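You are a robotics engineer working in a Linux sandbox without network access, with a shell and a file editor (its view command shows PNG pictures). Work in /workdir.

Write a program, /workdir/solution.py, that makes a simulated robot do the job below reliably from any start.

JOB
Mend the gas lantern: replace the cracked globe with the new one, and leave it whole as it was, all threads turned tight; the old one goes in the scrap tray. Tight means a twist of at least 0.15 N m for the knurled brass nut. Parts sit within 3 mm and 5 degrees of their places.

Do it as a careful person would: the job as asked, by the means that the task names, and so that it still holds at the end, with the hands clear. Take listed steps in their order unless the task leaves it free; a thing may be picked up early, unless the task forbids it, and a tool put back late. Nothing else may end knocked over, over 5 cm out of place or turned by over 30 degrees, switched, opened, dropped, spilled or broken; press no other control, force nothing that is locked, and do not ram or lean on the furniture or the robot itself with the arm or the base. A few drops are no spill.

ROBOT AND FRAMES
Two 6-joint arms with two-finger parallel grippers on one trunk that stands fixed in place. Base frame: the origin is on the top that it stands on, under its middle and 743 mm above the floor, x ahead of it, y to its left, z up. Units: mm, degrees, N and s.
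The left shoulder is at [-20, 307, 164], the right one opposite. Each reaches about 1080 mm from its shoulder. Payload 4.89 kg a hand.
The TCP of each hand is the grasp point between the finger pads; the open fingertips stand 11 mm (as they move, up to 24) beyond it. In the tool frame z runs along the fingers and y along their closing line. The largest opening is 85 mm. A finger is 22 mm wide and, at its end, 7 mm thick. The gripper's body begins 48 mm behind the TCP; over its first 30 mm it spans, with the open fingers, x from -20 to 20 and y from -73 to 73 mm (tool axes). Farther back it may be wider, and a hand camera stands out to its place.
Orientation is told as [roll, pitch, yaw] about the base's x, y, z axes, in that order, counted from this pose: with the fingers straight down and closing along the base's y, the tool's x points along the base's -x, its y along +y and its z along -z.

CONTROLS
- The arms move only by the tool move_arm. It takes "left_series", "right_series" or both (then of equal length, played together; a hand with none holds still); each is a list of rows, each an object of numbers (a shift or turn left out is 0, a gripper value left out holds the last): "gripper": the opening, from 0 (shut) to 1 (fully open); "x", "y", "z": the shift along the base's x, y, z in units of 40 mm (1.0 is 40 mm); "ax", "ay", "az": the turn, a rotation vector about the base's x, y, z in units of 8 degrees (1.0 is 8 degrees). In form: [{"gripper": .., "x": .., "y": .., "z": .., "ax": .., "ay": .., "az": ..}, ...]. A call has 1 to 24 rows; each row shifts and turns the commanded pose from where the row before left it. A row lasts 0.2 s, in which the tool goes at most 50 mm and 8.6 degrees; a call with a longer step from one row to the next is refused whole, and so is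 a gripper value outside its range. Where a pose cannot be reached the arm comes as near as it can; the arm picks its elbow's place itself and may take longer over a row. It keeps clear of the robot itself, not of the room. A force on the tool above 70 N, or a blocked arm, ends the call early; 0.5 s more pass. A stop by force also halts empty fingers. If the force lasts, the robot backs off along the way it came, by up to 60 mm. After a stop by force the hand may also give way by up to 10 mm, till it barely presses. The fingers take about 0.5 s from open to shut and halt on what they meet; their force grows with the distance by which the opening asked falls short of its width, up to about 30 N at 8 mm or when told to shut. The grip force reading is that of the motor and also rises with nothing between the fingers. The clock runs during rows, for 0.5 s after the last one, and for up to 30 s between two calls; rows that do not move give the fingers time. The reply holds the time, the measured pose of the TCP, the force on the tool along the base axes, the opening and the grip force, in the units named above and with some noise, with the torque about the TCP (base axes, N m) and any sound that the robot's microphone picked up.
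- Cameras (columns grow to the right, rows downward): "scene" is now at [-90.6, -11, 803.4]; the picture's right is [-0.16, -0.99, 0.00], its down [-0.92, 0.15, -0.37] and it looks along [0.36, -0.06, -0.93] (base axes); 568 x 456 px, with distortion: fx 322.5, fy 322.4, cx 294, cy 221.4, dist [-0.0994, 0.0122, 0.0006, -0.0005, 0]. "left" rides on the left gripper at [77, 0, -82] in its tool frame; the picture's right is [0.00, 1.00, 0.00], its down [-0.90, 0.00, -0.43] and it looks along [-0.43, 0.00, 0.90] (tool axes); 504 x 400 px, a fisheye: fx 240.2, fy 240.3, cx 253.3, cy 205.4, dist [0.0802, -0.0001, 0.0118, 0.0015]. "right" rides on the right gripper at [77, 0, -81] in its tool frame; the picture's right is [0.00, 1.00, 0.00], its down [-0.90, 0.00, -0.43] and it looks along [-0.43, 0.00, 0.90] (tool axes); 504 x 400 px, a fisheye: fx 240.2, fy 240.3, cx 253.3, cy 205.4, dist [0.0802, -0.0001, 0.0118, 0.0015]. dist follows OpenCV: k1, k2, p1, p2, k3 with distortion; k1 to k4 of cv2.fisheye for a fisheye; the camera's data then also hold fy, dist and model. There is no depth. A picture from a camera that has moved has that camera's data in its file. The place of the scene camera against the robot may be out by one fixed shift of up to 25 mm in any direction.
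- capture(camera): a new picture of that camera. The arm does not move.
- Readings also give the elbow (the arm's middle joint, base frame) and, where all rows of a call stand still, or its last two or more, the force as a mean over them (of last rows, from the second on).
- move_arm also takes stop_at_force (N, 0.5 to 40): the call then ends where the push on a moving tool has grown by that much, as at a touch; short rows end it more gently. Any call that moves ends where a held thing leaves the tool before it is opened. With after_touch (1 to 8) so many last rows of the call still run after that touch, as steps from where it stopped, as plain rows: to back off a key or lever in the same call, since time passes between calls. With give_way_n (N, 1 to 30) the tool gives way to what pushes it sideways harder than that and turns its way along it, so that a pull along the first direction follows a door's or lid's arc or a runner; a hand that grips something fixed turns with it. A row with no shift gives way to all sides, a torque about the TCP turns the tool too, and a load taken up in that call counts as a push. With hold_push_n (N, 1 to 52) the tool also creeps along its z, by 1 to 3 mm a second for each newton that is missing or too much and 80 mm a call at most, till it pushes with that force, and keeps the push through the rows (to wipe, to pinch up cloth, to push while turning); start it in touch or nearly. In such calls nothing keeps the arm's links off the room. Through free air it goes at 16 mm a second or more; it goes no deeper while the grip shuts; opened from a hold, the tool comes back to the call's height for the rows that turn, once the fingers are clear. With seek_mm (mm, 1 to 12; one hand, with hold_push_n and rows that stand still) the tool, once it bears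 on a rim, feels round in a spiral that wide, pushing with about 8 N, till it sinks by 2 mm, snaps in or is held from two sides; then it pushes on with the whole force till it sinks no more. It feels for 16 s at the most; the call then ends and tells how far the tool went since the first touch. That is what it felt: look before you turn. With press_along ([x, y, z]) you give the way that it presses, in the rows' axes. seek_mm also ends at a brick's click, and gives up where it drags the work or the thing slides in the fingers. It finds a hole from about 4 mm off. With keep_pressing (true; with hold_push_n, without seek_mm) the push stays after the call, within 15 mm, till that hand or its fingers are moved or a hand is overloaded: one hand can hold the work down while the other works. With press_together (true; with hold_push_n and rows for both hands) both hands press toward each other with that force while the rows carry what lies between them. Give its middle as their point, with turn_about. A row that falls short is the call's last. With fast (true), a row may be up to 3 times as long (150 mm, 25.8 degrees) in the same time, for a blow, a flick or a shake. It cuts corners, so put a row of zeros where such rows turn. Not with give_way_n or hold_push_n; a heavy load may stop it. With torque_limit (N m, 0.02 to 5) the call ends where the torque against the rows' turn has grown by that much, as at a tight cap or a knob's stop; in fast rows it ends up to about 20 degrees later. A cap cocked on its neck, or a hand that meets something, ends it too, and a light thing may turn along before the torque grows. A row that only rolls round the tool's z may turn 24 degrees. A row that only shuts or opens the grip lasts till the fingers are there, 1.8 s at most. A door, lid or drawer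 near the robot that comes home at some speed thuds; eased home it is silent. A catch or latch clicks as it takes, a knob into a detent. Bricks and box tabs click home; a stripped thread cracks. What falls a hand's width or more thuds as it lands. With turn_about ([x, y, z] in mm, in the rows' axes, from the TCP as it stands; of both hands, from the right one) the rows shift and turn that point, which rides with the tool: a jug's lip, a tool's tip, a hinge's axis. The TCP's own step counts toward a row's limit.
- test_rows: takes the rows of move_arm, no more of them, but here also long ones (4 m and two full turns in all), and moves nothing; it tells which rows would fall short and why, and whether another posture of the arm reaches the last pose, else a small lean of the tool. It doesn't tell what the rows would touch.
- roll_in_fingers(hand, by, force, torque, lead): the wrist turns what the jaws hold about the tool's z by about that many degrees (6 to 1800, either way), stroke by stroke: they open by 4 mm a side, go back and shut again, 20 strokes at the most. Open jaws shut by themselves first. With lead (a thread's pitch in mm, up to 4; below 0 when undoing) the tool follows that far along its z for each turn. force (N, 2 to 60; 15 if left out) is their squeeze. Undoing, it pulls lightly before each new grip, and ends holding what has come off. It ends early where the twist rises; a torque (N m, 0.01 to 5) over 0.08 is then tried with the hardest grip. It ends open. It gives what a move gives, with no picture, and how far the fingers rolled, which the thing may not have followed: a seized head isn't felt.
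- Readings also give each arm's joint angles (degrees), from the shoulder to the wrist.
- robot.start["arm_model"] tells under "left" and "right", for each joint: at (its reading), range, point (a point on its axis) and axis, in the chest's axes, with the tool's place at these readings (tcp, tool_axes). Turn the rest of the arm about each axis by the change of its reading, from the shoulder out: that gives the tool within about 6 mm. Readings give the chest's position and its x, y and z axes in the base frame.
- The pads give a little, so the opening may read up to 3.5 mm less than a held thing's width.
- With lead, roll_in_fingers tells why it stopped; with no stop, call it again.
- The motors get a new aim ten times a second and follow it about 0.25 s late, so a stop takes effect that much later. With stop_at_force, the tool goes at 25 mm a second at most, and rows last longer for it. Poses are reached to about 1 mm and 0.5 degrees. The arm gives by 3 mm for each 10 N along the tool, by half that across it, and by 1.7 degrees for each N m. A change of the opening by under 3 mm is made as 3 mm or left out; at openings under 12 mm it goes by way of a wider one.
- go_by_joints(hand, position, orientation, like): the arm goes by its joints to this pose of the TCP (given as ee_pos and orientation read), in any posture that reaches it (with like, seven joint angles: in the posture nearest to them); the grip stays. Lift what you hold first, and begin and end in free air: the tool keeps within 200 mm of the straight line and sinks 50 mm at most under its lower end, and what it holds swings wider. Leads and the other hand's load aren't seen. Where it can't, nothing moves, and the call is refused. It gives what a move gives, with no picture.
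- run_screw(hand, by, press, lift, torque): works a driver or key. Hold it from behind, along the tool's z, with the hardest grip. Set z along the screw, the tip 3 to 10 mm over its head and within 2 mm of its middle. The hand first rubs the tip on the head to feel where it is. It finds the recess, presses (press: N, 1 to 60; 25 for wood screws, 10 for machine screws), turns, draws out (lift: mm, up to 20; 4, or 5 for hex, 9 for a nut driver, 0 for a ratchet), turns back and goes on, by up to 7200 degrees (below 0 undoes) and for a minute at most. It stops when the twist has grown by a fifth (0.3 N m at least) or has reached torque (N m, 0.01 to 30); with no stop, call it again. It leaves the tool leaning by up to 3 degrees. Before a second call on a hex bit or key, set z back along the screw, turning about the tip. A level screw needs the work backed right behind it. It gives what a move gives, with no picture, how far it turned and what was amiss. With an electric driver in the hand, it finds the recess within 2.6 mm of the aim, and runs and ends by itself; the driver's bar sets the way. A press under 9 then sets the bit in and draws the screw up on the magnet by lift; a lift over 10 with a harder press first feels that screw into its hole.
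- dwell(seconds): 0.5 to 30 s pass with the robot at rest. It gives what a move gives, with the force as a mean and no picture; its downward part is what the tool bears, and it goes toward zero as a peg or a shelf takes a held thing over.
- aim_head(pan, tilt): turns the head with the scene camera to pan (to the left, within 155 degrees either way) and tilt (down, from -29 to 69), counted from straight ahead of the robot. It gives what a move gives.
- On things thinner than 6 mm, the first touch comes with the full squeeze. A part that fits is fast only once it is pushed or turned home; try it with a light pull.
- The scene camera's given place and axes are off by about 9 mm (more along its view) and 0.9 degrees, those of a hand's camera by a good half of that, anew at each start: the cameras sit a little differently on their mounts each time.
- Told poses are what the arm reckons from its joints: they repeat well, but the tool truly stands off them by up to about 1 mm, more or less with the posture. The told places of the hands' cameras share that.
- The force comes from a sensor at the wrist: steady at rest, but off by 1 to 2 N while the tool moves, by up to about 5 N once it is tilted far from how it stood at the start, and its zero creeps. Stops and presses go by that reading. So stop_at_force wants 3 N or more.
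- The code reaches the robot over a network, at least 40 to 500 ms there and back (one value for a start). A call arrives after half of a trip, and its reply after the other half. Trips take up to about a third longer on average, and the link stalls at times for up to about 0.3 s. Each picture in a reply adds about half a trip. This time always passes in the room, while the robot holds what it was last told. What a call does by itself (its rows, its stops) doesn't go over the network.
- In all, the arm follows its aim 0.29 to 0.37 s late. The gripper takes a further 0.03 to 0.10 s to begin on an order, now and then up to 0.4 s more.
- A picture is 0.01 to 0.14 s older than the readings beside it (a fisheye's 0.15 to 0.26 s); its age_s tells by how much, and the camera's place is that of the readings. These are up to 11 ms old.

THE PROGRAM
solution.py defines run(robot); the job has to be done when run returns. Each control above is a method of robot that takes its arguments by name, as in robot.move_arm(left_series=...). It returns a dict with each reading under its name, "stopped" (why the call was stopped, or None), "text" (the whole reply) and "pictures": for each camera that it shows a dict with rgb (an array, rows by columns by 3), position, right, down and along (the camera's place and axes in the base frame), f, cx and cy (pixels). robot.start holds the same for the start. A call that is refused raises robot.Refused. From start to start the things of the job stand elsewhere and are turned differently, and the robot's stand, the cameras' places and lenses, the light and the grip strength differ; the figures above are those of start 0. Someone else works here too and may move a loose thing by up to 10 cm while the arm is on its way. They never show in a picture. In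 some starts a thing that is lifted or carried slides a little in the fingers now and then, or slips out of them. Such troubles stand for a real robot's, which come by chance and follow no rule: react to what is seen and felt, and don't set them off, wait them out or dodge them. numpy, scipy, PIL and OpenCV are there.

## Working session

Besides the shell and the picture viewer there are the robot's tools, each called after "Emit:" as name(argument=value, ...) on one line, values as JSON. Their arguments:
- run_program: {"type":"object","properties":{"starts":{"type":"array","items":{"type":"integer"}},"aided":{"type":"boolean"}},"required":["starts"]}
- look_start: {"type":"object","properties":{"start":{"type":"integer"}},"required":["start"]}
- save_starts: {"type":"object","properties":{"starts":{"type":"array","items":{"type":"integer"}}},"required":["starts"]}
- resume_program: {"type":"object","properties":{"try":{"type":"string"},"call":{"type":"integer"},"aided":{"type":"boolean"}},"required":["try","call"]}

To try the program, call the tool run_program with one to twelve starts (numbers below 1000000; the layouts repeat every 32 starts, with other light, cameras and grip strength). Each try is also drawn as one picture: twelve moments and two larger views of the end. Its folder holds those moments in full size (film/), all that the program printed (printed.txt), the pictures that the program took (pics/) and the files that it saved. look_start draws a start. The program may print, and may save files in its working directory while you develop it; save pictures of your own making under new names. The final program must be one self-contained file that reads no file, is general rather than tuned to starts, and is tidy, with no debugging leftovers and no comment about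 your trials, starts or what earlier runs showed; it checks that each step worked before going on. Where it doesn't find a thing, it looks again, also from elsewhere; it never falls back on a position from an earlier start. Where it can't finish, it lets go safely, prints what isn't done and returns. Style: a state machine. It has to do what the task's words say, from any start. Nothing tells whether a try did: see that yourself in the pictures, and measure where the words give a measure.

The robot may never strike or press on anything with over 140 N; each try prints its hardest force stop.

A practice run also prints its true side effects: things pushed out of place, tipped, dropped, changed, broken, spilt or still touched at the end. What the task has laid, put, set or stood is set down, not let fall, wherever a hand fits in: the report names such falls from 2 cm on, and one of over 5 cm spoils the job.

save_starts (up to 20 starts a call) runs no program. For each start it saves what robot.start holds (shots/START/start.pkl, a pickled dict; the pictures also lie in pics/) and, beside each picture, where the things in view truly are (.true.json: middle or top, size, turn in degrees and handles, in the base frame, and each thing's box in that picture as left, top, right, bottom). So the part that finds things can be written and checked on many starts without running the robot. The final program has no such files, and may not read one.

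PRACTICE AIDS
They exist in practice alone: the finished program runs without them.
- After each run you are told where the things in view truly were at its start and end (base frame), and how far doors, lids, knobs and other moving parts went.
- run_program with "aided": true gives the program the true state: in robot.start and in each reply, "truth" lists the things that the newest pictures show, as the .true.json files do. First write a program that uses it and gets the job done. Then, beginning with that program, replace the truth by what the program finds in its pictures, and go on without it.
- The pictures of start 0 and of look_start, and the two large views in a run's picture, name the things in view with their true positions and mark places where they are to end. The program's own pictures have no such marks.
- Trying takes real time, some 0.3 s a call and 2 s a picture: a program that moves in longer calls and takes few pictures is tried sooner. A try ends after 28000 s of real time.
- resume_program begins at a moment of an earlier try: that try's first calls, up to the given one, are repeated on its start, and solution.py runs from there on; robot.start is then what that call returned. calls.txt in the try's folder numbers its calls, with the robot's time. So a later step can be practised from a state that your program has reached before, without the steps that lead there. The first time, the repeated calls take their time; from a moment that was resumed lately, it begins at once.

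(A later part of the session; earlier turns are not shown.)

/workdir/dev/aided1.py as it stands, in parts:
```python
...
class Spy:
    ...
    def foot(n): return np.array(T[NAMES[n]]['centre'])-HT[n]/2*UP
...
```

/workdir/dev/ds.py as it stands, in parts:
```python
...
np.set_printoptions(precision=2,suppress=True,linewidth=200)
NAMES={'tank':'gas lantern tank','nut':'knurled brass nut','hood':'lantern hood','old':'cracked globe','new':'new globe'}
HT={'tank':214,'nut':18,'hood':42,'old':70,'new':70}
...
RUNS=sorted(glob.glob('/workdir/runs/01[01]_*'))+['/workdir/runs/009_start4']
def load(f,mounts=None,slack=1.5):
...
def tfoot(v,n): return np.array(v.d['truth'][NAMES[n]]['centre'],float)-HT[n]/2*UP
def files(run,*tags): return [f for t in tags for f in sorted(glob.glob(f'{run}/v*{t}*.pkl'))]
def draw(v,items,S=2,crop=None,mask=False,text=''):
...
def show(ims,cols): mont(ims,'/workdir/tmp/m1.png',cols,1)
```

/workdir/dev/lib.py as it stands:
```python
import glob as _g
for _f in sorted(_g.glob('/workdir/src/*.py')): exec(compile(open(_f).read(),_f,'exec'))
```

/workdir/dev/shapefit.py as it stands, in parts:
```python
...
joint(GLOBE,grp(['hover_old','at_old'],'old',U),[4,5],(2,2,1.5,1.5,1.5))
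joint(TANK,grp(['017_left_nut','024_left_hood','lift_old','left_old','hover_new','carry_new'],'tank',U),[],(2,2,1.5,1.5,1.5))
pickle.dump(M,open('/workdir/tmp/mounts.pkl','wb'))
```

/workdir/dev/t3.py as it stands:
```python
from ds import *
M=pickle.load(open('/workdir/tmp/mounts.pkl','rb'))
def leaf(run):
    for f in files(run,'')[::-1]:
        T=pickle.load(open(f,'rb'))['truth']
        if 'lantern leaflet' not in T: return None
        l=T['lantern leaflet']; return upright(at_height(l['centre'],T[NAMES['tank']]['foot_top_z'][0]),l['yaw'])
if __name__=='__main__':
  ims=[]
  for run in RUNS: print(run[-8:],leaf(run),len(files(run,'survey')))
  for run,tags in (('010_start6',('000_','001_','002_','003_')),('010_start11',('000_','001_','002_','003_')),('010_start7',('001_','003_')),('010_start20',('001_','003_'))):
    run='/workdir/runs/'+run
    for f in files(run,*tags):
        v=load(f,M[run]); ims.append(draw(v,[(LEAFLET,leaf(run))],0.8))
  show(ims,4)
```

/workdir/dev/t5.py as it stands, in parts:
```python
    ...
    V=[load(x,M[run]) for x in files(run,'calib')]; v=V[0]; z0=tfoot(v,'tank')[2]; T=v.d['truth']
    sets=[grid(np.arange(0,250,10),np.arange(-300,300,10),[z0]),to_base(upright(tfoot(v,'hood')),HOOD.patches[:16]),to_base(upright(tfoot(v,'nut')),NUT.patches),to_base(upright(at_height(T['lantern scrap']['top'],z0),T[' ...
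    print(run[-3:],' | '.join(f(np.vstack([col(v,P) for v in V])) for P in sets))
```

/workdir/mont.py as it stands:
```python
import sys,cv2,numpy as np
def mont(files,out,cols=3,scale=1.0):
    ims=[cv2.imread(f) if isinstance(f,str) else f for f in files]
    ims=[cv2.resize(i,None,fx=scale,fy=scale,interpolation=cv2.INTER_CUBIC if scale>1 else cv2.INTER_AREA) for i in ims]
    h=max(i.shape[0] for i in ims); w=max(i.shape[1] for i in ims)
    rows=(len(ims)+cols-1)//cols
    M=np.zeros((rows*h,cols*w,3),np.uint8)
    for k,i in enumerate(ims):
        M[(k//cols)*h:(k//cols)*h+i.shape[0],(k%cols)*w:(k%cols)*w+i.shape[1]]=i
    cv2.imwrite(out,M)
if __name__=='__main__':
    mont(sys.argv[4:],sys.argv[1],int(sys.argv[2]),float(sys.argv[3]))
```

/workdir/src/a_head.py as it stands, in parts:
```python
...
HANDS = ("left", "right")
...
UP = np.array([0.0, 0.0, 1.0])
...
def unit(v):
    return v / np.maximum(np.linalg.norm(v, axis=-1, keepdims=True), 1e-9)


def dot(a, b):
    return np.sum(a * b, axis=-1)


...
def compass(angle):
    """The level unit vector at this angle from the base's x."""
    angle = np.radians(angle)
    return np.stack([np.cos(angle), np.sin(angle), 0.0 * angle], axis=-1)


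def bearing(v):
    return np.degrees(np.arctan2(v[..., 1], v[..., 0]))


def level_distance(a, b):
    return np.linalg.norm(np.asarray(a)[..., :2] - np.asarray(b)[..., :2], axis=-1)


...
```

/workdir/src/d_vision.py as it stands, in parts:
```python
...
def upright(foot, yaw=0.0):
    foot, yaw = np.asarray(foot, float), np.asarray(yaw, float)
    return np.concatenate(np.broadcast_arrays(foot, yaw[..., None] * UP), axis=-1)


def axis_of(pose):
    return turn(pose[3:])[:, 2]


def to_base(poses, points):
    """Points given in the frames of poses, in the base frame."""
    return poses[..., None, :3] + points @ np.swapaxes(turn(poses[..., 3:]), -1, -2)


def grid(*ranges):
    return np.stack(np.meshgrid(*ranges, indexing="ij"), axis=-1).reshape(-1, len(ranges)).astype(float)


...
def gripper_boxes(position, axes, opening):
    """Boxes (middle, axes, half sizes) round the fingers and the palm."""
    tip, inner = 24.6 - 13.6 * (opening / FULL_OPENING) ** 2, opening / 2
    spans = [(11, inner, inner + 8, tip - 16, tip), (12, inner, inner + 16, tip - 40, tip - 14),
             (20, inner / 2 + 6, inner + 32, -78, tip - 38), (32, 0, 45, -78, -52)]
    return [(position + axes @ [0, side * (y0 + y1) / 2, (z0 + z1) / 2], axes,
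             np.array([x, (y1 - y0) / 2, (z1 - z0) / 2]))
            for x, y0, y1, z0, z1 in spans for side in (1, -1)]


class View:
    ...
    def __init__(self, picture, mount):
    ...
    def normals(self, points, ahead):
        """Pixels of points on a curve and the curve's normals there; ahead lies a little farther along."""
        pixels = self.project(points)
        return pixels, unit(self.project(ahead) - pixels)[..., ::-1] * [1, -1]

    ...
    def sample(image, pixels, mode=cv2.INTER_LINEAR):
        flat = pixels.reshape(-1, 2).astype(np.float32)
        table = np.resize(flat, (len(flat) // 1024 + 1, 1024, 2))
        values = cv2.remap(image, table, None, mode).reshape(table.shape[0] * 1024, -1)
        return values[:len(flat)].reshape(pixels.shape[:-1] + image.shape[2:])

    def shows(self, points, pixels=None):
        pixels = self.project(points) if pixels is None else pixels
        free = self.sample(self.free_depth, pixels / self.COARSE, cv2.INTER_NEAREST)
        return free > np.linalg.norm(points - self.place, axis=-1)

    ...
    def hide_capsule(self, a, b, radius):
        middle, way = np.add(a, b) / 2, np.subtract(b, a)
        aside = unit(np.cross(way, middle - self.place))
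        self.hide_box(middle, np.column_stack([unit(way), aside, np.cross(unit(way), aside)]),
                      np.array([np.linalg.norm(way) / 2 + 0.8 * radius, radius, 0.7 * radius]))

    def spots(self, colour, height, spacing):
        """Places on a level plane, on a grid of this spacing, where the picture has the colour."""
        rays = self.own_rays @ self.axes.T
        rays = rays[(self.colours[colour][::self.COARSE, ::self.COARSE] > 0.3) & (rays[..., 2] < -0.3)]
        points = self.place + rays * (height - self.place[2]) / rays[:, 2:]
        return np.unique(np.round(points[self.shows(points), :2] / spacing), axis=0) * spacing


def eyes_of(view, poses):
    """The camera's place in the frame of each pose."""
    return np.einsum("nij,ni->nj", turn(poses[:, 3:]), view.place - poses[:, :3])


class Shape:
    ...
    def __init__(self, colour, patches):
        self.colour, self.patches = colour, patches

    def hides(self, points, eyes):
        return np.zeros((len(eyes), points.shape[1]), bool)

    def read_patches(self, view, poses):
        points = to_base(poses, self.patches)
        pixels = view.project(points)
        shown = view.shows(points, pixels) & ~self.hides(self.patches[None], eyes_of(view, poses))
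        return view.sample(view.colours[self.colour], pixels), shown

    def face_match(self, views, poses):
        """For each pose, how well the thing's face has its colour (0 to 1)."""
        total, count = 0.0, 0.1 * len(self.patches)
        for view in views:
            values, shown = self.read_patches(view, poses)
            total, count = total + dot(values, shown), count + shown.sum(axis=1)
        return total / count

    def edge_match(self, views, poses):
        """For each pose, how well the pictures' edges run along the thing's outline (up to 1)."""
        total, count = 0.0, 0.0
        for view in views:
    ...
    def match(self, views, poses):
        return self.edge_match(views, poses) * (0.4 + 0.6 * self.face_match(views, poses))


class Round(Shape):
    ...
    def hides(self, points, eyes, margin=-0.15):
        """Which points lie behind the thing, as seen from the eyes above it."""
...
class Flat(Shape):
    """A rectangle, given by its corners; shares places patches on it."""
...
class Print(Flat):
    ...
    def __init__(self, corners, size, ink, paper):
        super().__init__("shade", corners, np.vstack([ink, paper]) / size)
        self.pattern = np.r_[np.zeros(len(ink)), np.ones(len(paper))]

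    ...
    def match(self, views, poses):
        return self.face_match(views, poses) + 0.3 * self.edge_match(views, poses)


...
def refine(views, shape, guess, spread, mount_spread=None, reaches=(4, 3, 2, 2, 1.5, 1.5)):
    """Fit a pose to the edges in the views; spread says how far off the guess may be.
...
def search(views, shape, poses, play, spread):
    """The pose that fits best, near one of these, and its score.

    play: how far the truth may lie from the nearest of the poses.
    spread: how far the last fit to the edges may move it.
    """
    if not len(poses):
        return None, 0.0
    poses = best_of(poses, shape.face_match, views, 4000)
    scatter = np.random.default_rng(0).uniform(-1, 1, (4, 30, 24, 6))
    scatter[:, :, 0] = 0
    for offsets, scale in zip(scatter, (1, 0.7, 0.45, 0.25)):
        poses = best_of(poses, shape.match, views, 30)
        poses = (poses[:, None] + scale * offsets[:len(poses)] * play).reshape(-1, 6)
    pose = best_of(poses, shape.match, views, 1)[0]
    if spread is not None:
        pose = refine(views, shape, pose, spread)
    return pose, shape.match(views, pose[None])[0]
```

```bash
cd /workdir && python - <<'E'
s=open('src/d_vision.py').read()
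s=s.replace('''    def read_patches(self, view, poses):
''','''    def project_patches(self, view, poses):
''').replace('''        shown = view.shows(points, pixels) & ~self.hides(self.patches[None], eyes_of(view, poses))
        return view.sample(view.colours[self.colour], pixels), shown
''','''        return pixels, view.shows(points, pixels) & ~self.hides(self.patches[None], eyes_of(view, poses))
''').replace('''            values, shown = self.read_patches(view, poses)
            total, count = total + dot(values, shown), count + shown.sum(axis=1)
''','''            pixels, shown = self.project_patches(view, poses)
            total = total + dot(view.sample(view.colours[self.colour], pixels), shown)
            count = count + shown.sum(axis=1)
''').replace('''super().__init__("shade", corners''','''super().__init__("pale", corners''').replace('''            values, shown = self.read_patches(view, poses)
            share = shown / (shown.sum(axis=1, keepdims=True) + 1e-6)
            seen, printed = (shown * (v - dot(v, share)[:, None]) for v in (values, self.pattern))
            weight = dot(printed, printed) / (len(self.pattern) * self.pattern.var())
            contrast = np.sqrt(dot(seen, seen) + 200 * shown.sum(axis=1) + 1)
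            total, count = total + weight * dot(seen, unit(printed)) / contrast, count + weight
''','''            pixels, shown = self.project_patches(view, poses)
            share, paper = shown / (shown.sum(axis=1, keepdims=True) + 1e-6), shown * self.pattern
            seen, printed = (shown * (values - dot(values, share)[:, None])
                             for values in (view.sample(view.colours["shade"], pixels), self.pattern))
            likeness = dot(seen, unit(printed)) / np.sqrt(dot(seen, seen) + 100 * shown.sum(axis=1) + 1)
            paleness = dot(view.sample(view.colours[self.colour], pixels), paper) / (paper.sum(axis=1) + 1)
            weight = dot(printed, printed) / (len(self.pattern) * self.pattern.var())
            total, count = total + weight * likeness * (0.4 + 0.6 * paleness), count + weight
''')
open('src/d_vision.py','w').write(s)
E
cd dev; cat > t7.py <<'E'
from t3 import *
ims=[]
for run in RUNS:
    V=[load(x,None,8) for x in (files(run,'000_','002_','003_','005_') if '011_' in run else files(run,'survey'))]; foot=tfoot(V[-1],'tank')
    for v in V: v.hide_capsule(foot+40*UP,foot+175*UP,55)
    G=grid(range(-400,700,20),range(-500,501,20),[-5],range(-180,180,8))
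    p,s=search(V,LEAFLET,upright(G[:,:3],G[:,3]),[14,14,5,0,0,5],None)
    L=leaf(run)
    far=G[(level_distance(G,p)>70)]
    p2,s2=search(V,LEAFLET,upright(far[:,:3],far[:,3]),[14,14,5,0,0,5],None)
    print(run[-3:],(p-(0 if L is None else L))[[0,1,2,5]].round(),'%.2f second %.2f'%(s,s2),(p2-p)[[0,1,5]].round(),flush=True)
    if run[-3:] in('rt8','t12','rt2'): ims+=[draw(v,[(LEAFLET,p)],1,None,True) for v in V[1::2]]
show(ims,3)
E
python t7.py
```

```text
t11 [ 0. -3. -1.  1.] 0.99 second 0.46 [-29. 145.   0.]
t20 [-1.  4.  2.  1.] 0.84 second 0.64 [-89.  99.   2.]
t27 [ 803. -160.  -13. -256.] 0.32 second 0.32 [-501.  -56.  264.]
rt3 [ 250. -536.   -4.  -25.] 0.34 second 0.33 [637. 970. -45.]
rt6 [ 0.  2. -3. -0.] 0.94 second 0.47 [-64. 126.   1.]
rt7 [-6.  2. -5. -0.] 0.82 second 0.61 [ 33. -33.  13.]
rt0 [-10.  -1.  -8.  -0.] 0.68 second 0.59 [42.  5. -8.]
rt1 [-15.  -8.  -9.  -2.] 0.59 second 0.47 [-44.  10. -17.]
t10 [ 3. -5. -4. -3.] 0.56 second 0.42 [ -16. -136.   -0.]
t12 [-1. -1. -5. -3.] 0.58 second 0.42 [  20. -136.    3.]
t13 [-200.  139.   -3.   74.] 0.75 second 0.52 [ 62. 129.  -9.]
t14 [ 1. 11.  5.  0.] 0.80 second 0.51 [-87.  18. -26.]
t15 [-17.   7.   8.  -2.] 0.77 second 0.62 [-44.  21. -13.]
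t16 [-4. -3. -4. -1.] 0.76 second 0.53 [-20. 147.  -3.]
rt2 [-17.  -1.  -4.   0.] 0.52 second 0.45 [ 61. -22.  21.]
rt5 [-5. 12. -2. -1.] 0.73 second 0.49 [-45.  18. -14.]
rt8 [-32.  16.   6.  -2.] 0.56 second 0.49 [ 55. -14.   4.]
rt9 [-9. -1. -2. -3.] 0.65 second 0.53 [ 59. -18.  10.]
rt4 [ 20. -11.   1.   0.] 0.48 second 0.32 [  48. -255.   -4.]
```

View /workdir/tmp/m1.png

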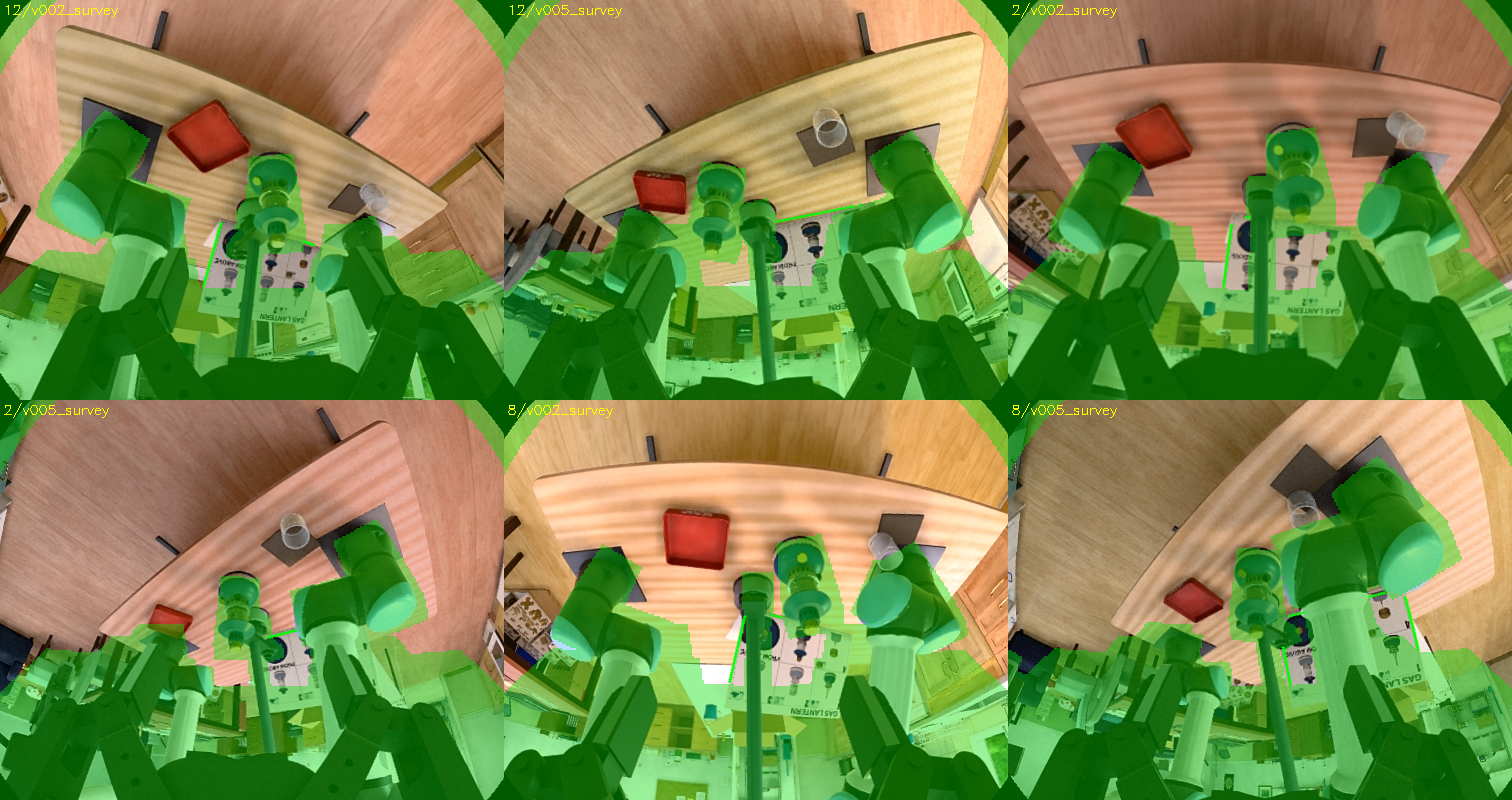

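```bash
cd /workdir && python - <<'E'
s=open('src/d_vision.py').read()
a=s.index('    spans = ['); b=s.index('    return [(position + axes')
s=s[:a]+'''    spans = [(11, inner, inner + 8, tip - 20, tip), (11, inner, inner + 14, tip - 40, tip - 20),
             (14, inner, inner + 30, tip - 60, tip - 40), (19, inner / 2 + 8, inner + 32, -78, tip - 50),
             (30, 0, 45, -78, -54)]
'''+s[b:]
open('src/d_vision.py','w').write(s)
E
cd dev; cat > t2.py <<'E'
from t3 import *
run='/workdir/runs/011_start10'
show([draw(load(f,M[run]),[],1,(0,150,504,400),True) for f in files(run,'033_at_new','lift_new','042_lift_hood','049_lift_nut','009_','010_')],3)
E
python t2.py; python - <<'E'
import cv2,numpy as np
im=cv2.imread('/workdir/tmp/m1.png'); cv2.imwrite('/workdir/tmp/m1.png',(255*(im/255.)**0.75).astype(np.uint8))
E
```

```text
(no output)
```

View /workdir/tmp/m1.png

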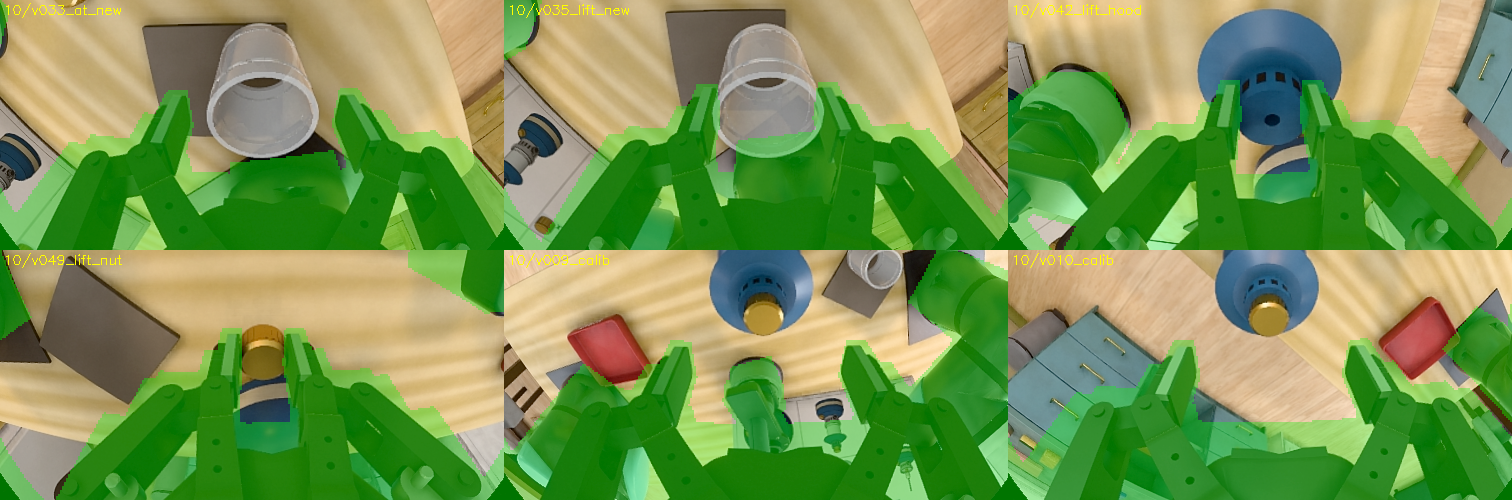

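```bash
cd /workdir && sed -i 's/(30, 0, 45, -78, -54)\]/(14, 0, 45, -78, -50)]/' src/d_vision.py && cd dev && cat > t8.py <<'E'
from t3 import *
def cands(V,colour,h,z0,sp):
    xy=np.unique(np.vstack([v.spots(colour,z0+h,sp) for v in V]),axis=0); xy=xy[(xy[:,0]>-150)&(xy[:,0]<700)&(abs(xy[:,1])<600)]
    return np.column_stack([xy,np.full(len(xy),z0)])
if __name__=='__main__':
  for run in RUNS:
    if run not in M: continue
    V=[load(x,None,6) for x in files(run,'calib')]; foot=tfoot(V[-1],'tank'); z0=foot[2]; t=time.time()
    P=[search([v],LANTERN,upright(foot+grid(range(-24,25,6),range(-24,25,6),range(-30,31,10))),[4,4,6,0,0,0],[5,5,5,.01,.01,.01]) for v in V]
    A=np.vstack([np.hstack([np.eye(3)[:,:2],-v.told_axes]) for v in V]); b=np.concatenate([p[:3]-z0*UP for p,s in P]); x=np.linalg.lstsq(A,b)[0]
    mounts={h:np.zeros(6) for h in HANDS}; m=mounts[V[0].d['hand']]; m[:3]=x[2:]
    V=[load(f,mounts) for f in files(run,'calib')]
    p=refine(V,LANTERN,upright([*x[:2],z0]),[10,10,.01,.01,.01,.01],[4,4,8,.4,.4,.4])
    out='%s min %.2f'%(run[-3:],min(s for p,s in P))+' dm %s %.2f'%((m-M[run][V[0].d['hand']])[:3].round(1),LANTERN.match(V,p[None])[0]); M[run]=mounts; t1=time.time()
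    V+=[v for v in [load(f,mounts) for f in files(run,'002_','005_')] if v.mount is m]
    for v in V: v.hide_capsule(foot+40*UP,foot+175*UP,55)
    C=cands(V,'red',28,z0,12); C=upright(np.repeat(C,6,0),np.tile(np.arange(0,90,15.),len(C))); T=V[0].d['truth']
    p,s=search(V,TRAY,C,[8,8,0,0,0,9],[3,3,.01,.01,.01,3]); out+=' | tray %s %d %.2f'%((p[:2]-T['lantern scrap']['top'][:2]).round(),(p[5]-T['lantern scrap']['yaw']+45)%90-45,s); t2=time.time()
    C=upright(cands(V,'pale',50,z0+3,6)); p,s=search(V,GLOBE,C,[5,5,3,7,7,0],[3,3,2,5,5,.01]); t3=time.time()
    p2,s2=search(V,GLOBE,C[level_distance(C,p)>50],[5,5,3,7,7,0],[3,3,2,5,5,.01])
    print(out,'| globe',(p[:3]+35*axis_of(p)-T['new globe']['centre']).round(),round(np.hypot(*p[3:5])),T['new globe']['tilt'],'%.2f 2nd %.2f'%(s,s2),np.diff([t,t1,t2,t3]).round(1),flush=True)
  pickle.dump(M,open('/workdir/tmp/mounts.pkl','wb'))
E
python t8.py
```

```text
t11 min 0.49 dm [ 0.1  0.3 -0.3] 0.65 | tray [-5.  1.] 0 0.72 | globe [-0.  2. -1.] 10 8 0.67 2nd 0.25 [8.4 0.5 2. ]
t20 min 0.48 dm [-0.1  0.4 -0.3] 0.64 | tray [ 1. -3.] 0 0.80 | globe [-1. -0.  0.] 9 9 0.64 2nd 0.24 [7.9 0.5 2.2]
t27 min 0.46 dm [ 0.2  0.5 -0.4] 0.64 | tray [ 0. -6.] 0 0.79 | globe [-2. -2.  0.] 1 0 0.65 2nd 0.22 [7.8 0.4 2.1]
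rt3 min 0.49 dm [  0.1  16.1 -28.9] 0.63 | tray [ 0. -4.] 0 0.76 | globe [ 1. -1.  1.] 1 0 0.76 2nd 0.22 [7.9 0.5 2. ]
rt6 min 0.51 dm [-0.1  0.4 -0.4] 0.66 | tray [2. 4.] 0 0.75 | globe [-1.  1. -0.] 1 0 0.67 2nd 0.24 [7.6 0.4 2.1]
rt7 min 0.46 dm [ 0.1  0.3 -0.5] 0.64 | tray [-2. -3.] 0 0.87 | globe [-1. -2. -3.] 1 0 0.59 2nd 0.26 [7.7 0.4 2. ]
rt0 min 0.47 dm [-0.1  0.1 -0.4] 0.65 | tray [-0. -2.] 0 0.83 | globe [-2.  1. -1.] 0 0 0.67 2nd 0.23 [7.9 0.4 2. ]
rt1 min 0.52 dm [ 0.   0.5 -0.2] 0.71 | tray [-1. -3.] 0 0.84 | globe [ 1.  1. -1.] 0 0 0.66 2nd 0.27 [8.  0.5 1.9]
t10 min 0.53 dm [ 0.2  0.6 -0.2] 0.70 | tray [ 1. -2.] 0 0.76 | globe [-0.  1. -1.] 0 0 0.79 2nd 0.25 [8.  0.4 1.9]
t12 min 0.48 dm [ 0.1  0.5 -0.2] 0.65 | tray [-0. -3.] 0 0.83 | globe [ 2.  1. -1.] 11 11 0.57 2nd 0.39 [7.8 0.5 1.9]
t14 min 0.52 dm [-0.1  0.9 -0.3] 0.69 | tray [-2. -2.] 0 0.83 | globe [-2. -3. -5.] 1 0 0.52 2nd 0.36 [8.  0.5 2. ]
t15 min 0.50 dm [-0.   0.5 -0.2] 0.69 | tray [-0. -3.] 0 0.87 | globe [-1. -1. -1.] 1 0 0.71 2nd 0.24 [7.9 0.4 1.9]
t16 min 0.49 dm [ 0.1 -0.3  0.8] 0.68 | tray [-0. -3.] 0 0.80 | globe [ 1.  1. -1.] 0 0 0.79 2nd 0.35 [7.8 0.5 1.9]
rt2 min 0.48 dm [-0.  -0.2  1.4] 0.66 | tray [-1. -1.] 0 0.78 | globe [ 1.  1. -0.] 10 9 0.70 2nd 0.22 [7.8 0.5 1.8]
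rt5 min 0.50 dm [-0.  -0.3  0.8] 0.68 | tray [ 2. -1.] 0 0.80 | globe [ 1. -2. -2.] 1 0 0.51 2nd 0.39 [7.8 0.5 1.8]
rt8 min 0.45 dm [-0.  -0.3  0.8] 0.67 | tray [-2. -1.] 0 0.86 | globe [-1.  2.  1.] 0 0 0.77 2nd 0.20 [7.6 0.5 1.9]
rt9 min 0.46 dm [ 0.2 -0.4  0.5] 0.64 | tray [ 0. -6.] 1 0.76 | globe [ 0. -1.  1.] 0 0 0.77 2nd 0.23 [7.9 0.4 2.1]
rt4 min 0.50 dm [ 0.1 -0.3  0.9] 0.67 | tray [-2. -4.] 0 0.80 | globe [ 1. -1. -1.] 10 9 0.66 2nd 0.24 [8.2 0.5 2.1]
```

```bash
cd /workdir && sed -i 's/(4, 30, 24, 6)/(4, 20, 16, 6)/; s/shape.match, views, 30)/shape.match, views, 20)/' src/d_vision.py && cd dev && cat > t9.py <<'E'
from t8 import *
import collections
SH={'nut':NUT,'hood':HOOD,'old':GLOBE,'new':GLOBE}; GRIP={'nut':28,'hood':45,'old':73,'new':73}
R=collections.defaultdict(list)
for run in list(M)[int(sys.argv[1])::2]:
    for f in sorted(files(run,'hover_','at_','grip_','lift_','carry_','near_','left_')):
        v=load(f,M[run]); kind,n=v.d['tag'].split('_'); S=SH[n]; c=np.array(v.d['truth'][NAMES[n]]['centre']); foot=tfoot(v,n)
        tilt={'nut':.01,'hood':1.5}.get(n,6)
        if kind in('hover','at','left'):
            C=upright(foot+grid(range(-12,13,3),range(-12,13,3),[0])+[1.4,1.4,0]); zp=.3 if n!='new' else 3
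        else:
            C=upright(v.d['position']-GRIP[n]*UP+grid([-3,0,3],[-3,0,3],range(-12,4,3))); zp=3
        p,s=search([v],S,C,[2,2,zp*.7,tilt*1.2,tilt*1.2,0],[3,3,zp,tilt,tilt,.01])
        e=(p[:3]+HT[n]/2*axis_of(p)-c)@v.d['axes']
        C=upright(foot+grid(range(-100,101,4),range(-100,101,4),[0])); C=C[level_distance(C,foot)>S.radius]
        s2=search([v],S,C,[2,2,zp*.7,tilt,tilt,0],[3,3,zp,tilt,tilt,.01])[1] if kind=='hover' else 0
        on='L' if level_distance(foot,tfoot(v,'tank'))<20 else 'T'
        R[n,kind,on].append((f,np.r_[e,np.hypot(*p[3:5])-v.d['truth'][NAMES[n]]['tilt'],s,s2,(p[:3]-v.d['position'])@v.d['axes']]))
pickle.dump(dict(R),open(f'/workdir/tmp/close{sys.argv[1]}.pkl','wb'))
E
cat > t9b.py <<'E'
from ds import *
A,B=[pickle.load(open(f'/workdir/tmp/close{i}.pkl','rb')) for i in (0,1)]
for k in sorted(set(A)|set(B)):
    L=A.get(k,[])+B.get(k,[]); E=np.array([e for f,e in L]); w=np.abs(E[:,:3]).max(1).argmax()
    print('%-4s %-5s %s %2d'%(*k,len(E)),'mean',E[:,:4].mean(0).round(1),'sd',E[:,:4].std(0).round(1),'score %.2f..%.2f 2nd<%.2f'%(E[:,4].min(),E[:,4].max(),E[:,5].max()),'worst',L[w][0].split('start')[1][:7],E[w,:3].round(1))
E
export OMP_NUM_THREADS=1; (python t9.py 0 & python t9.py 1; wait); python t9b.py
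```

```text
hood at    L 18 mean [-0.2 -0.1  0.1  0.1] sd [0.5 0.6 0.3 0.1] score 0.31..0.46 2nd<0.00 worst 6/v019_ [-1.4  0.4  0. ]
hood at    T 12 mean [-0.  -0.   0.1  0.1] sd [0.4 0.5 0.4 0.1] score 0.37..0.55 2nd<0.00 worst 27/v040 [1.  1.  0.7]
hood carry L 12 mean [-0.1  0.1 -0.2  0.2] sd [0.5 0.4 0.6 0.2] score 0.37..0.52 2nd<0.00 worst 7/v043_ [-0.2 -0.3 -1.1]
hood carry T 18 mean [-0.2 -0.   0.   0.2] sd [0.2 0.4 0.4 0.1] score 0.37..0.55 2nd<0.00 worst 9/v022_ [-0.5  0.6 -1.1]
hood grip  L 18 mean [-0.1 -0.   0.   0.2] sd [0.5 0.5 0.4 0.1] score 0.28..0.44 2nd<0.00 worst 27/v020 [ 0.1  1.5 -0. ]
hood grip  T 12 mean [-0.1  0.  -0.1  0.1] sd [0.3 0.5 0.5 0.1] score 0.38..0.56 2nd<0.00 worst 7/v041_ [-0.2 -0.4 -1.3]
hood hover L 18 mean [-0.2 -0.2 -0.   0.2] sd [0.6 0.8 0.3 0.1] score 0.37..0.53 2nd<0.21 worst 27/v018 [-0.2  1.7  0.1]
hood hover T 13 mean [-1.  -0.  -0.1  0.4] sd [3.6 0.7 0.3 0.9] score 0.01..0.59 2nd<0.47 worst 16/v039 [-13.4  -1.5   0.2]
hood left  L 12 mean [ 0.2  0.3 -0.1  0.2] sd [0.4 0.5 0.2 0.1] score 0.38..0.50 2nd<0.00 worst 8/v045_ [-0.2  1.  -0.3]
hood left  T 18 mean [ 0.   0.1 -0.1  0.1] sd [0.3 0.5 0.2 0.1] score 0.41..0.57 2nd<0.00 worst 27/v024 [0.7 1.3 0.1]
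hood lift  L 18 mean [-0.2  0.1  0.   0.2] sd [0.3 0.6 0.4 0.1] score 0.35..0.53 2nd<0.00 worst 27/v021 [-0.1  1.5  0.4]
hood lift  T 12 mean [-0.   0.2  0.   0.2] sd [0.4 0.3 0.5 0.2] score 0.38..0.55 2nd<0.00 worst 10/v042 [0.2 0.5 1. ]
hood near  L 12 mean [0.  0.  0.2 0.2] sd [0.4 0.4 0.6 0.2] score 0.37..0.54 2nd<0.00 worst 6/v044_ [ 1.  -0.3 -0.3]
hood near  T 18 mean [-0.2  0.2  0.   0.2] sd [0.4 0.5 0.6 0.1] score 0.37..0.54 2nd<0.00 worst 27/v023 [0.3 1.5 0.2]
new  at    T 14 mean [-0.1  0.1  0.1  0.1] sd [0.3 0.4 0.7 0.3] score 0.58..0.71 2nd<0.00 worst 9/v033_ [-0.3  0.2 -1.3]
new  carry L 13 mean [-1.  -0.   0.8  0.7] sd [1.5 0.5 0.8 1.2] score 0.40..0.62 2nd<0.00 worst 3/v036_ [-4.   0.2  1.8]
new  grip  T 13 mean [-0.3  0.2  0.2 -0.1] sd [0.7 0.5 0.7 0.5] score 0.55..0.67 2nd<0.00 worst 4/v034_ [-2.3 -0.3  1.8]
new  hover T 14 mean [0.1 0.  0.  0.2] sd [0.4 0.4 0.7 0.4] score 0.54..0.71 2nd<0.28 worst 8/v032_ [-0.2 -0.3  1.3]
new  left  L 13 mean [ 2.1 -0.  -1.9  3.1] sd [1.1 0.8 0.7 1.1] score 0.53..0.64 2nd<0.00 worst 11/v038 [ 3.5  0.4 -3. ]
new  lift  T 13 mean [-0.4  0.2  1.1 -0.1] sd [0.8 0.5 2.8 0.4] score 0.49..0.67 2nd<0.00 worst 16/v035 [-0.3  0.9 10.5]
new  near  L 13 mean [ 0.6 -0.   0.9 -0.9] sd [1.8 0.6 2.2 3.2] score 0.41..0.57 2nd<0.00 worst 11/v037 [ 2.6 -0.3  8.4]
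nut  at    L 18 mean [-0.3  0.1  0.2  0. ] sd [0.3 0.4 0.2 0. ] score 0.51..0.61 2nd<0.00 worst 3/v012_ [-0.7  0.8 -0.2]
nut  at    T 12 mean [-0.2 -0.  -0.   0. ] sd [0.4 0.6 0.2 0. ] score 0.22..0.61 2nd<0.00 worst 6/v047_ [-0.3 -1.5 -0.1]
nut  carry L 11 mean [-1.  -0.1  1.2 -0.1] sd [0.3 0.6 0.7 0.3] score 0.47..0.56 2nd<0.00 worst 8/v050_ [-0.5 -0.4  2.3]
nut  carry T 18 mean [-1. -0.  1.  0.] sd [0.5 0.4 0.5 0. ] score 0.40..0.54 2nd<0.00 worst 15/v015 [-1.7  0.1  1.8]
nut  grip  L 18 mean [-0.8  0.1  1.   0. ] sd [0.5 0.3 0.6 0. ] score 0.46..0.59 2nd<0.00 worst 10/v013 [-1.2  0.4  2. ]
nut  grip  T 11 mean [-1.   0.1  1.2  0. ] sd [0.4 0.7 0.6 0. ] score 0.36..0.53 2nd<0.00 worst 20/v048 [-1.8  0.   2.1]
nut  hover T 12 mean [-0.4  0.  -0.   0. ] sd [0.4 0.6 0.3 0. ] score 0.53..0.63 2nd<0.24 worst 27/v046 [0.1 1.4 0.2]
nut  left  L 11 mean [-0.2 -0.1  0.2  0. ] sd [0.3 0.6 0.2 0. ] score 0.54..0.60 2nd<0.00 worst 27/v052 [-0.5  1.2  0.2]
nut  left  T 18 mean [-0.4 -0.  -0.2  0. ] sd [0.4 0.4 0.3 0. ] score 0.49..0.63 2nd<0.00 worst 6/v017_ [-1.4 -0.1 -0.4]
nut  lift  L 18 mean [-1.   0.1  1.1  0. ] sd [0.6 0.3 0.8 0. ] score 0.30..0.55 2nd<0.00 worst 10/v014 [-1.6  0.3  2.3]
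nut  lift  T 11 mean [-1.1  0.2  1.   0. ] sd [0.6 0.5 0.8 0. ] score 0.44..0.58 2nd<0.00 worst 15/v049 [-1.  -0.6  2.6]
nut  near  L 11 mean [-0.9 -0.1  1.1 -0.1] sd [0.5 0.6 0.6 0.3] score 0.48..0.58 2nd<0.00 worst 8/v051_ [-1.5 -0.2  2.3]
nut  near  T 18 mean [-1.1 -0.   0.9  0. ] sd [0.6 0.4 0.7 0. ] score 0.27..0.48 2nd<0.00 worst 15/v016 [-1.4  0.1  2.5]
old  at    L 18 mean [0.  0.2 0.2 1.8] sd [0.6 0.8 0.4 1.8] score 0.29..0.48 2nd<0.00 worst 27/v026 [0.6 1.8 0.1]
old  carry T 15 mean [-1.2  0.3  0.7  1.3] sd [1.1 0.8 1.3 0.9] score 0.28..0.43 2nd<0.00 worst 10/v029 [-3.7  0.2  2.9]
old  grip  L 18 mean [ 1.4  0.1 -1.3  2.3] sd [1.6 1.1 1.7 1.6] score 0.27..0.48 2nd<0.00 worst 4/v027_ [ 4.9  0.5 -4. ]
old  hover L 18 mean [ 0.9 -0.3  0.   3.2] sd [1.1 1.3 0.2 1.5] score 0.36..0.52 2nd<0.34 worst 2/v025_ [ 0.3 -3.6 -0. ]
old  left  T 14 mean [-1.1  0.2  0.1  1.5] sd [0.9 0.8 0.2 1.1] score 0.35..0.48 2nd<0.00 worst 27/v031 [-3.   1.7 -0.1]
old  lift  L 17 mean [-1.6  0.2  1.1  2.3] sd [1.8 0.8 1.6 1.8] score 0.27..0.47 2nd<0.00 worst 5/v028_ [-5.   0.5  3.6]
old  near  T 14 mean [-0.8 -0.1  0.3  0.9] sd [0.8 0.7 1.1 0.6] score 0.30..0.46 2nd<0.00 worst 7/v030_ [-1.6 -0.4 -2.4]
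```

```bash
cd /workdir/dev && cat > t2.py <<'E'
from t3 import *
A,B=[pickle.load(open(f'/workdir/tmp/close{i}.pkl','rb')) for i in (0,1)]
L=[(k,f,e) for D in(A,B) for k in D for f,e in D[k]]
sel=sorted([x for x in L if x[0][0]=='nut'],key=lambda x:x[2][4])[:4]+sorted([x for x in L if x[0][0]=='new'],key=lambda x:-np.abs(x[2][:3]).max())[:4]
ims=[]
for k,f,e in sel:
    v=load(f,M[os.path.dirname(f)]); S=NUT if k[0]=='nut' else GLOBE; p=upright(v.d['position']+v.d['axes']@e[6:9])
    if S is GLOBE: p=refine([v],S,p,[.01,.01,.01,5,5,.01],reaches=(8,6,4,3,2))
    ims.append(draw(v,[(S,p)],4.3 if S is NUT else 2.15,45 if S is NUT else 90,False,'%.2f'%e[4]))
show(ims,4)
E
python t2.py
```

```text
(no output)
```

View /workdir/tmp/m1.png

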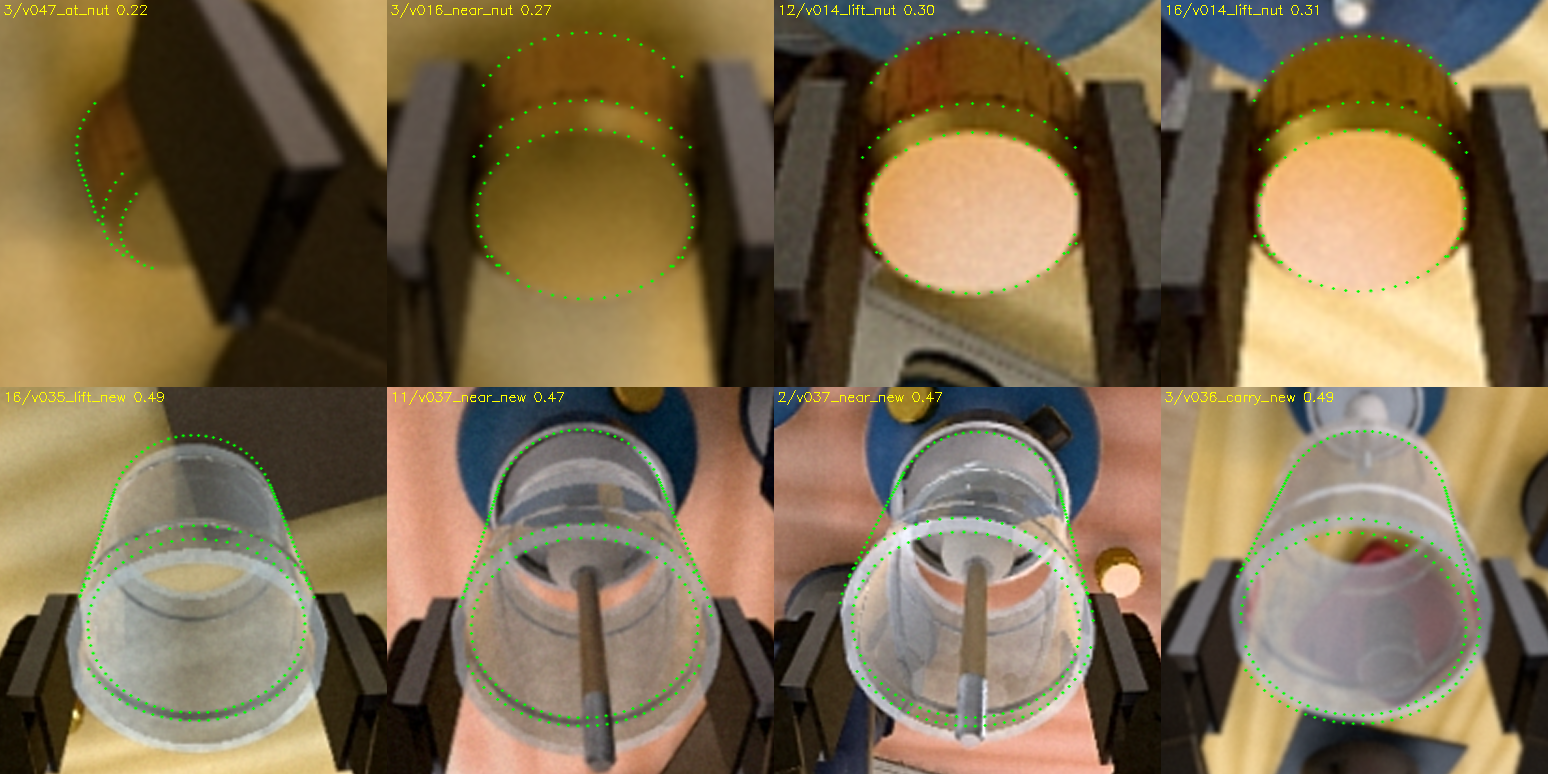

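```bash
cd /workdir/dev && cat > t10.py <<'E'
from t3 import *
hs=np.arange(-3,74,1.); acc=0
for run in list(M):
    for f in files(run,'at_new'):
        v=load(f,M[run]); p=refine([v],GLOBE,upright(tfoot(v,'new')),[3,3,1,5,5,.01],reaches=(8,6,4,3,2,2,1.5)); fa=bearing(eyes_of(v,p[None]))[0]; row_=[]
        for r,a0 in((29,0),(25.7,180)):
            an=fa+a0+np.arange(-30,31,3.); o=(r*compass(an)+hs[:,None,None]*UP); px,n=v.normals(to_base(p,o),to_base(p,o+.1*compass(an+90))); g=v.sample(v.grain,px)
            row_.append((g[...,0]*(n[...,0]**2-n[...,1]**2)+g[...,1]*2*n[...,0]*n[...,1]).mean(1))
        acc=acc+np.array(row_)/14
for a in acc: print(' '.join('%d:%d'%(h,100*x) for h,x in zip(hs,a) if x>.15))
S={}
G=[]
for run in list(M)[:10]:
    for f in files(run,'left_old'):
        V=[load(x,M[run]) for x in [f]+files(run,'calib')[:3]]; T=V[0].d['truth']['lantern scrap']; G.append((V,upright(np.array(T['top'])-4*UP,T['yaw'])))
for a in (67,68.5,70,71.5):
    for b in (64,67,68.5,70,71.5):
        for h in (22,25,28,31): S[a,b,h]=np.mean([Flat('red',[(-a,-b,h),(a,-b,h),(a,b,h),(-a,b,h)],np.zeros((1,2))).edge_match(V,p[None])[0] for V,p in G])
print(sorted(S.items(),key=lambda x:-x[1])[:3])
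E
python t10.py
```

```text
-3:82 -2:85 -1:87 0:87 1:87 2:87 3:86 4:83 5:81 6:78 7:76 8:73 9:71 10:69 11:66 12:64 13:60 14:57 15:54 16:51 17:47 18:44 19:39 20:34 21:27 22:21 23:15 50:17 51:22 52:30 53:43 54:55 55:63 56:64 57:60 58:56 59:57 60:60 61:60 62:52 63:39 64:28 65:22 66:23 67:34 68:55 69:71 70:77 71:75 72:68 73:64
-3:66 -2:74 -1:80 0:84 1:85 2:84 3:83 4:80 5:77 6:72 7:64 8:51 9:37 10:27 11:23 12:24 13:29 14:33 15:35 16:37 17:39 18:40 19:39 20:33 21:25 22:15 57:26 58:39 59:44 60:43 61:44 62:45 63:38 64:24 67:16 68:46 69:72 70:82 71:88 72:93 73:93
[((70, 70, 22), np.float64(0.8173737809636754)), ((70, 68.5, 25), np.float64(0.8150418756822129)), ((71.5, 70, 22), np.float64(0.8144587155350477))]
```

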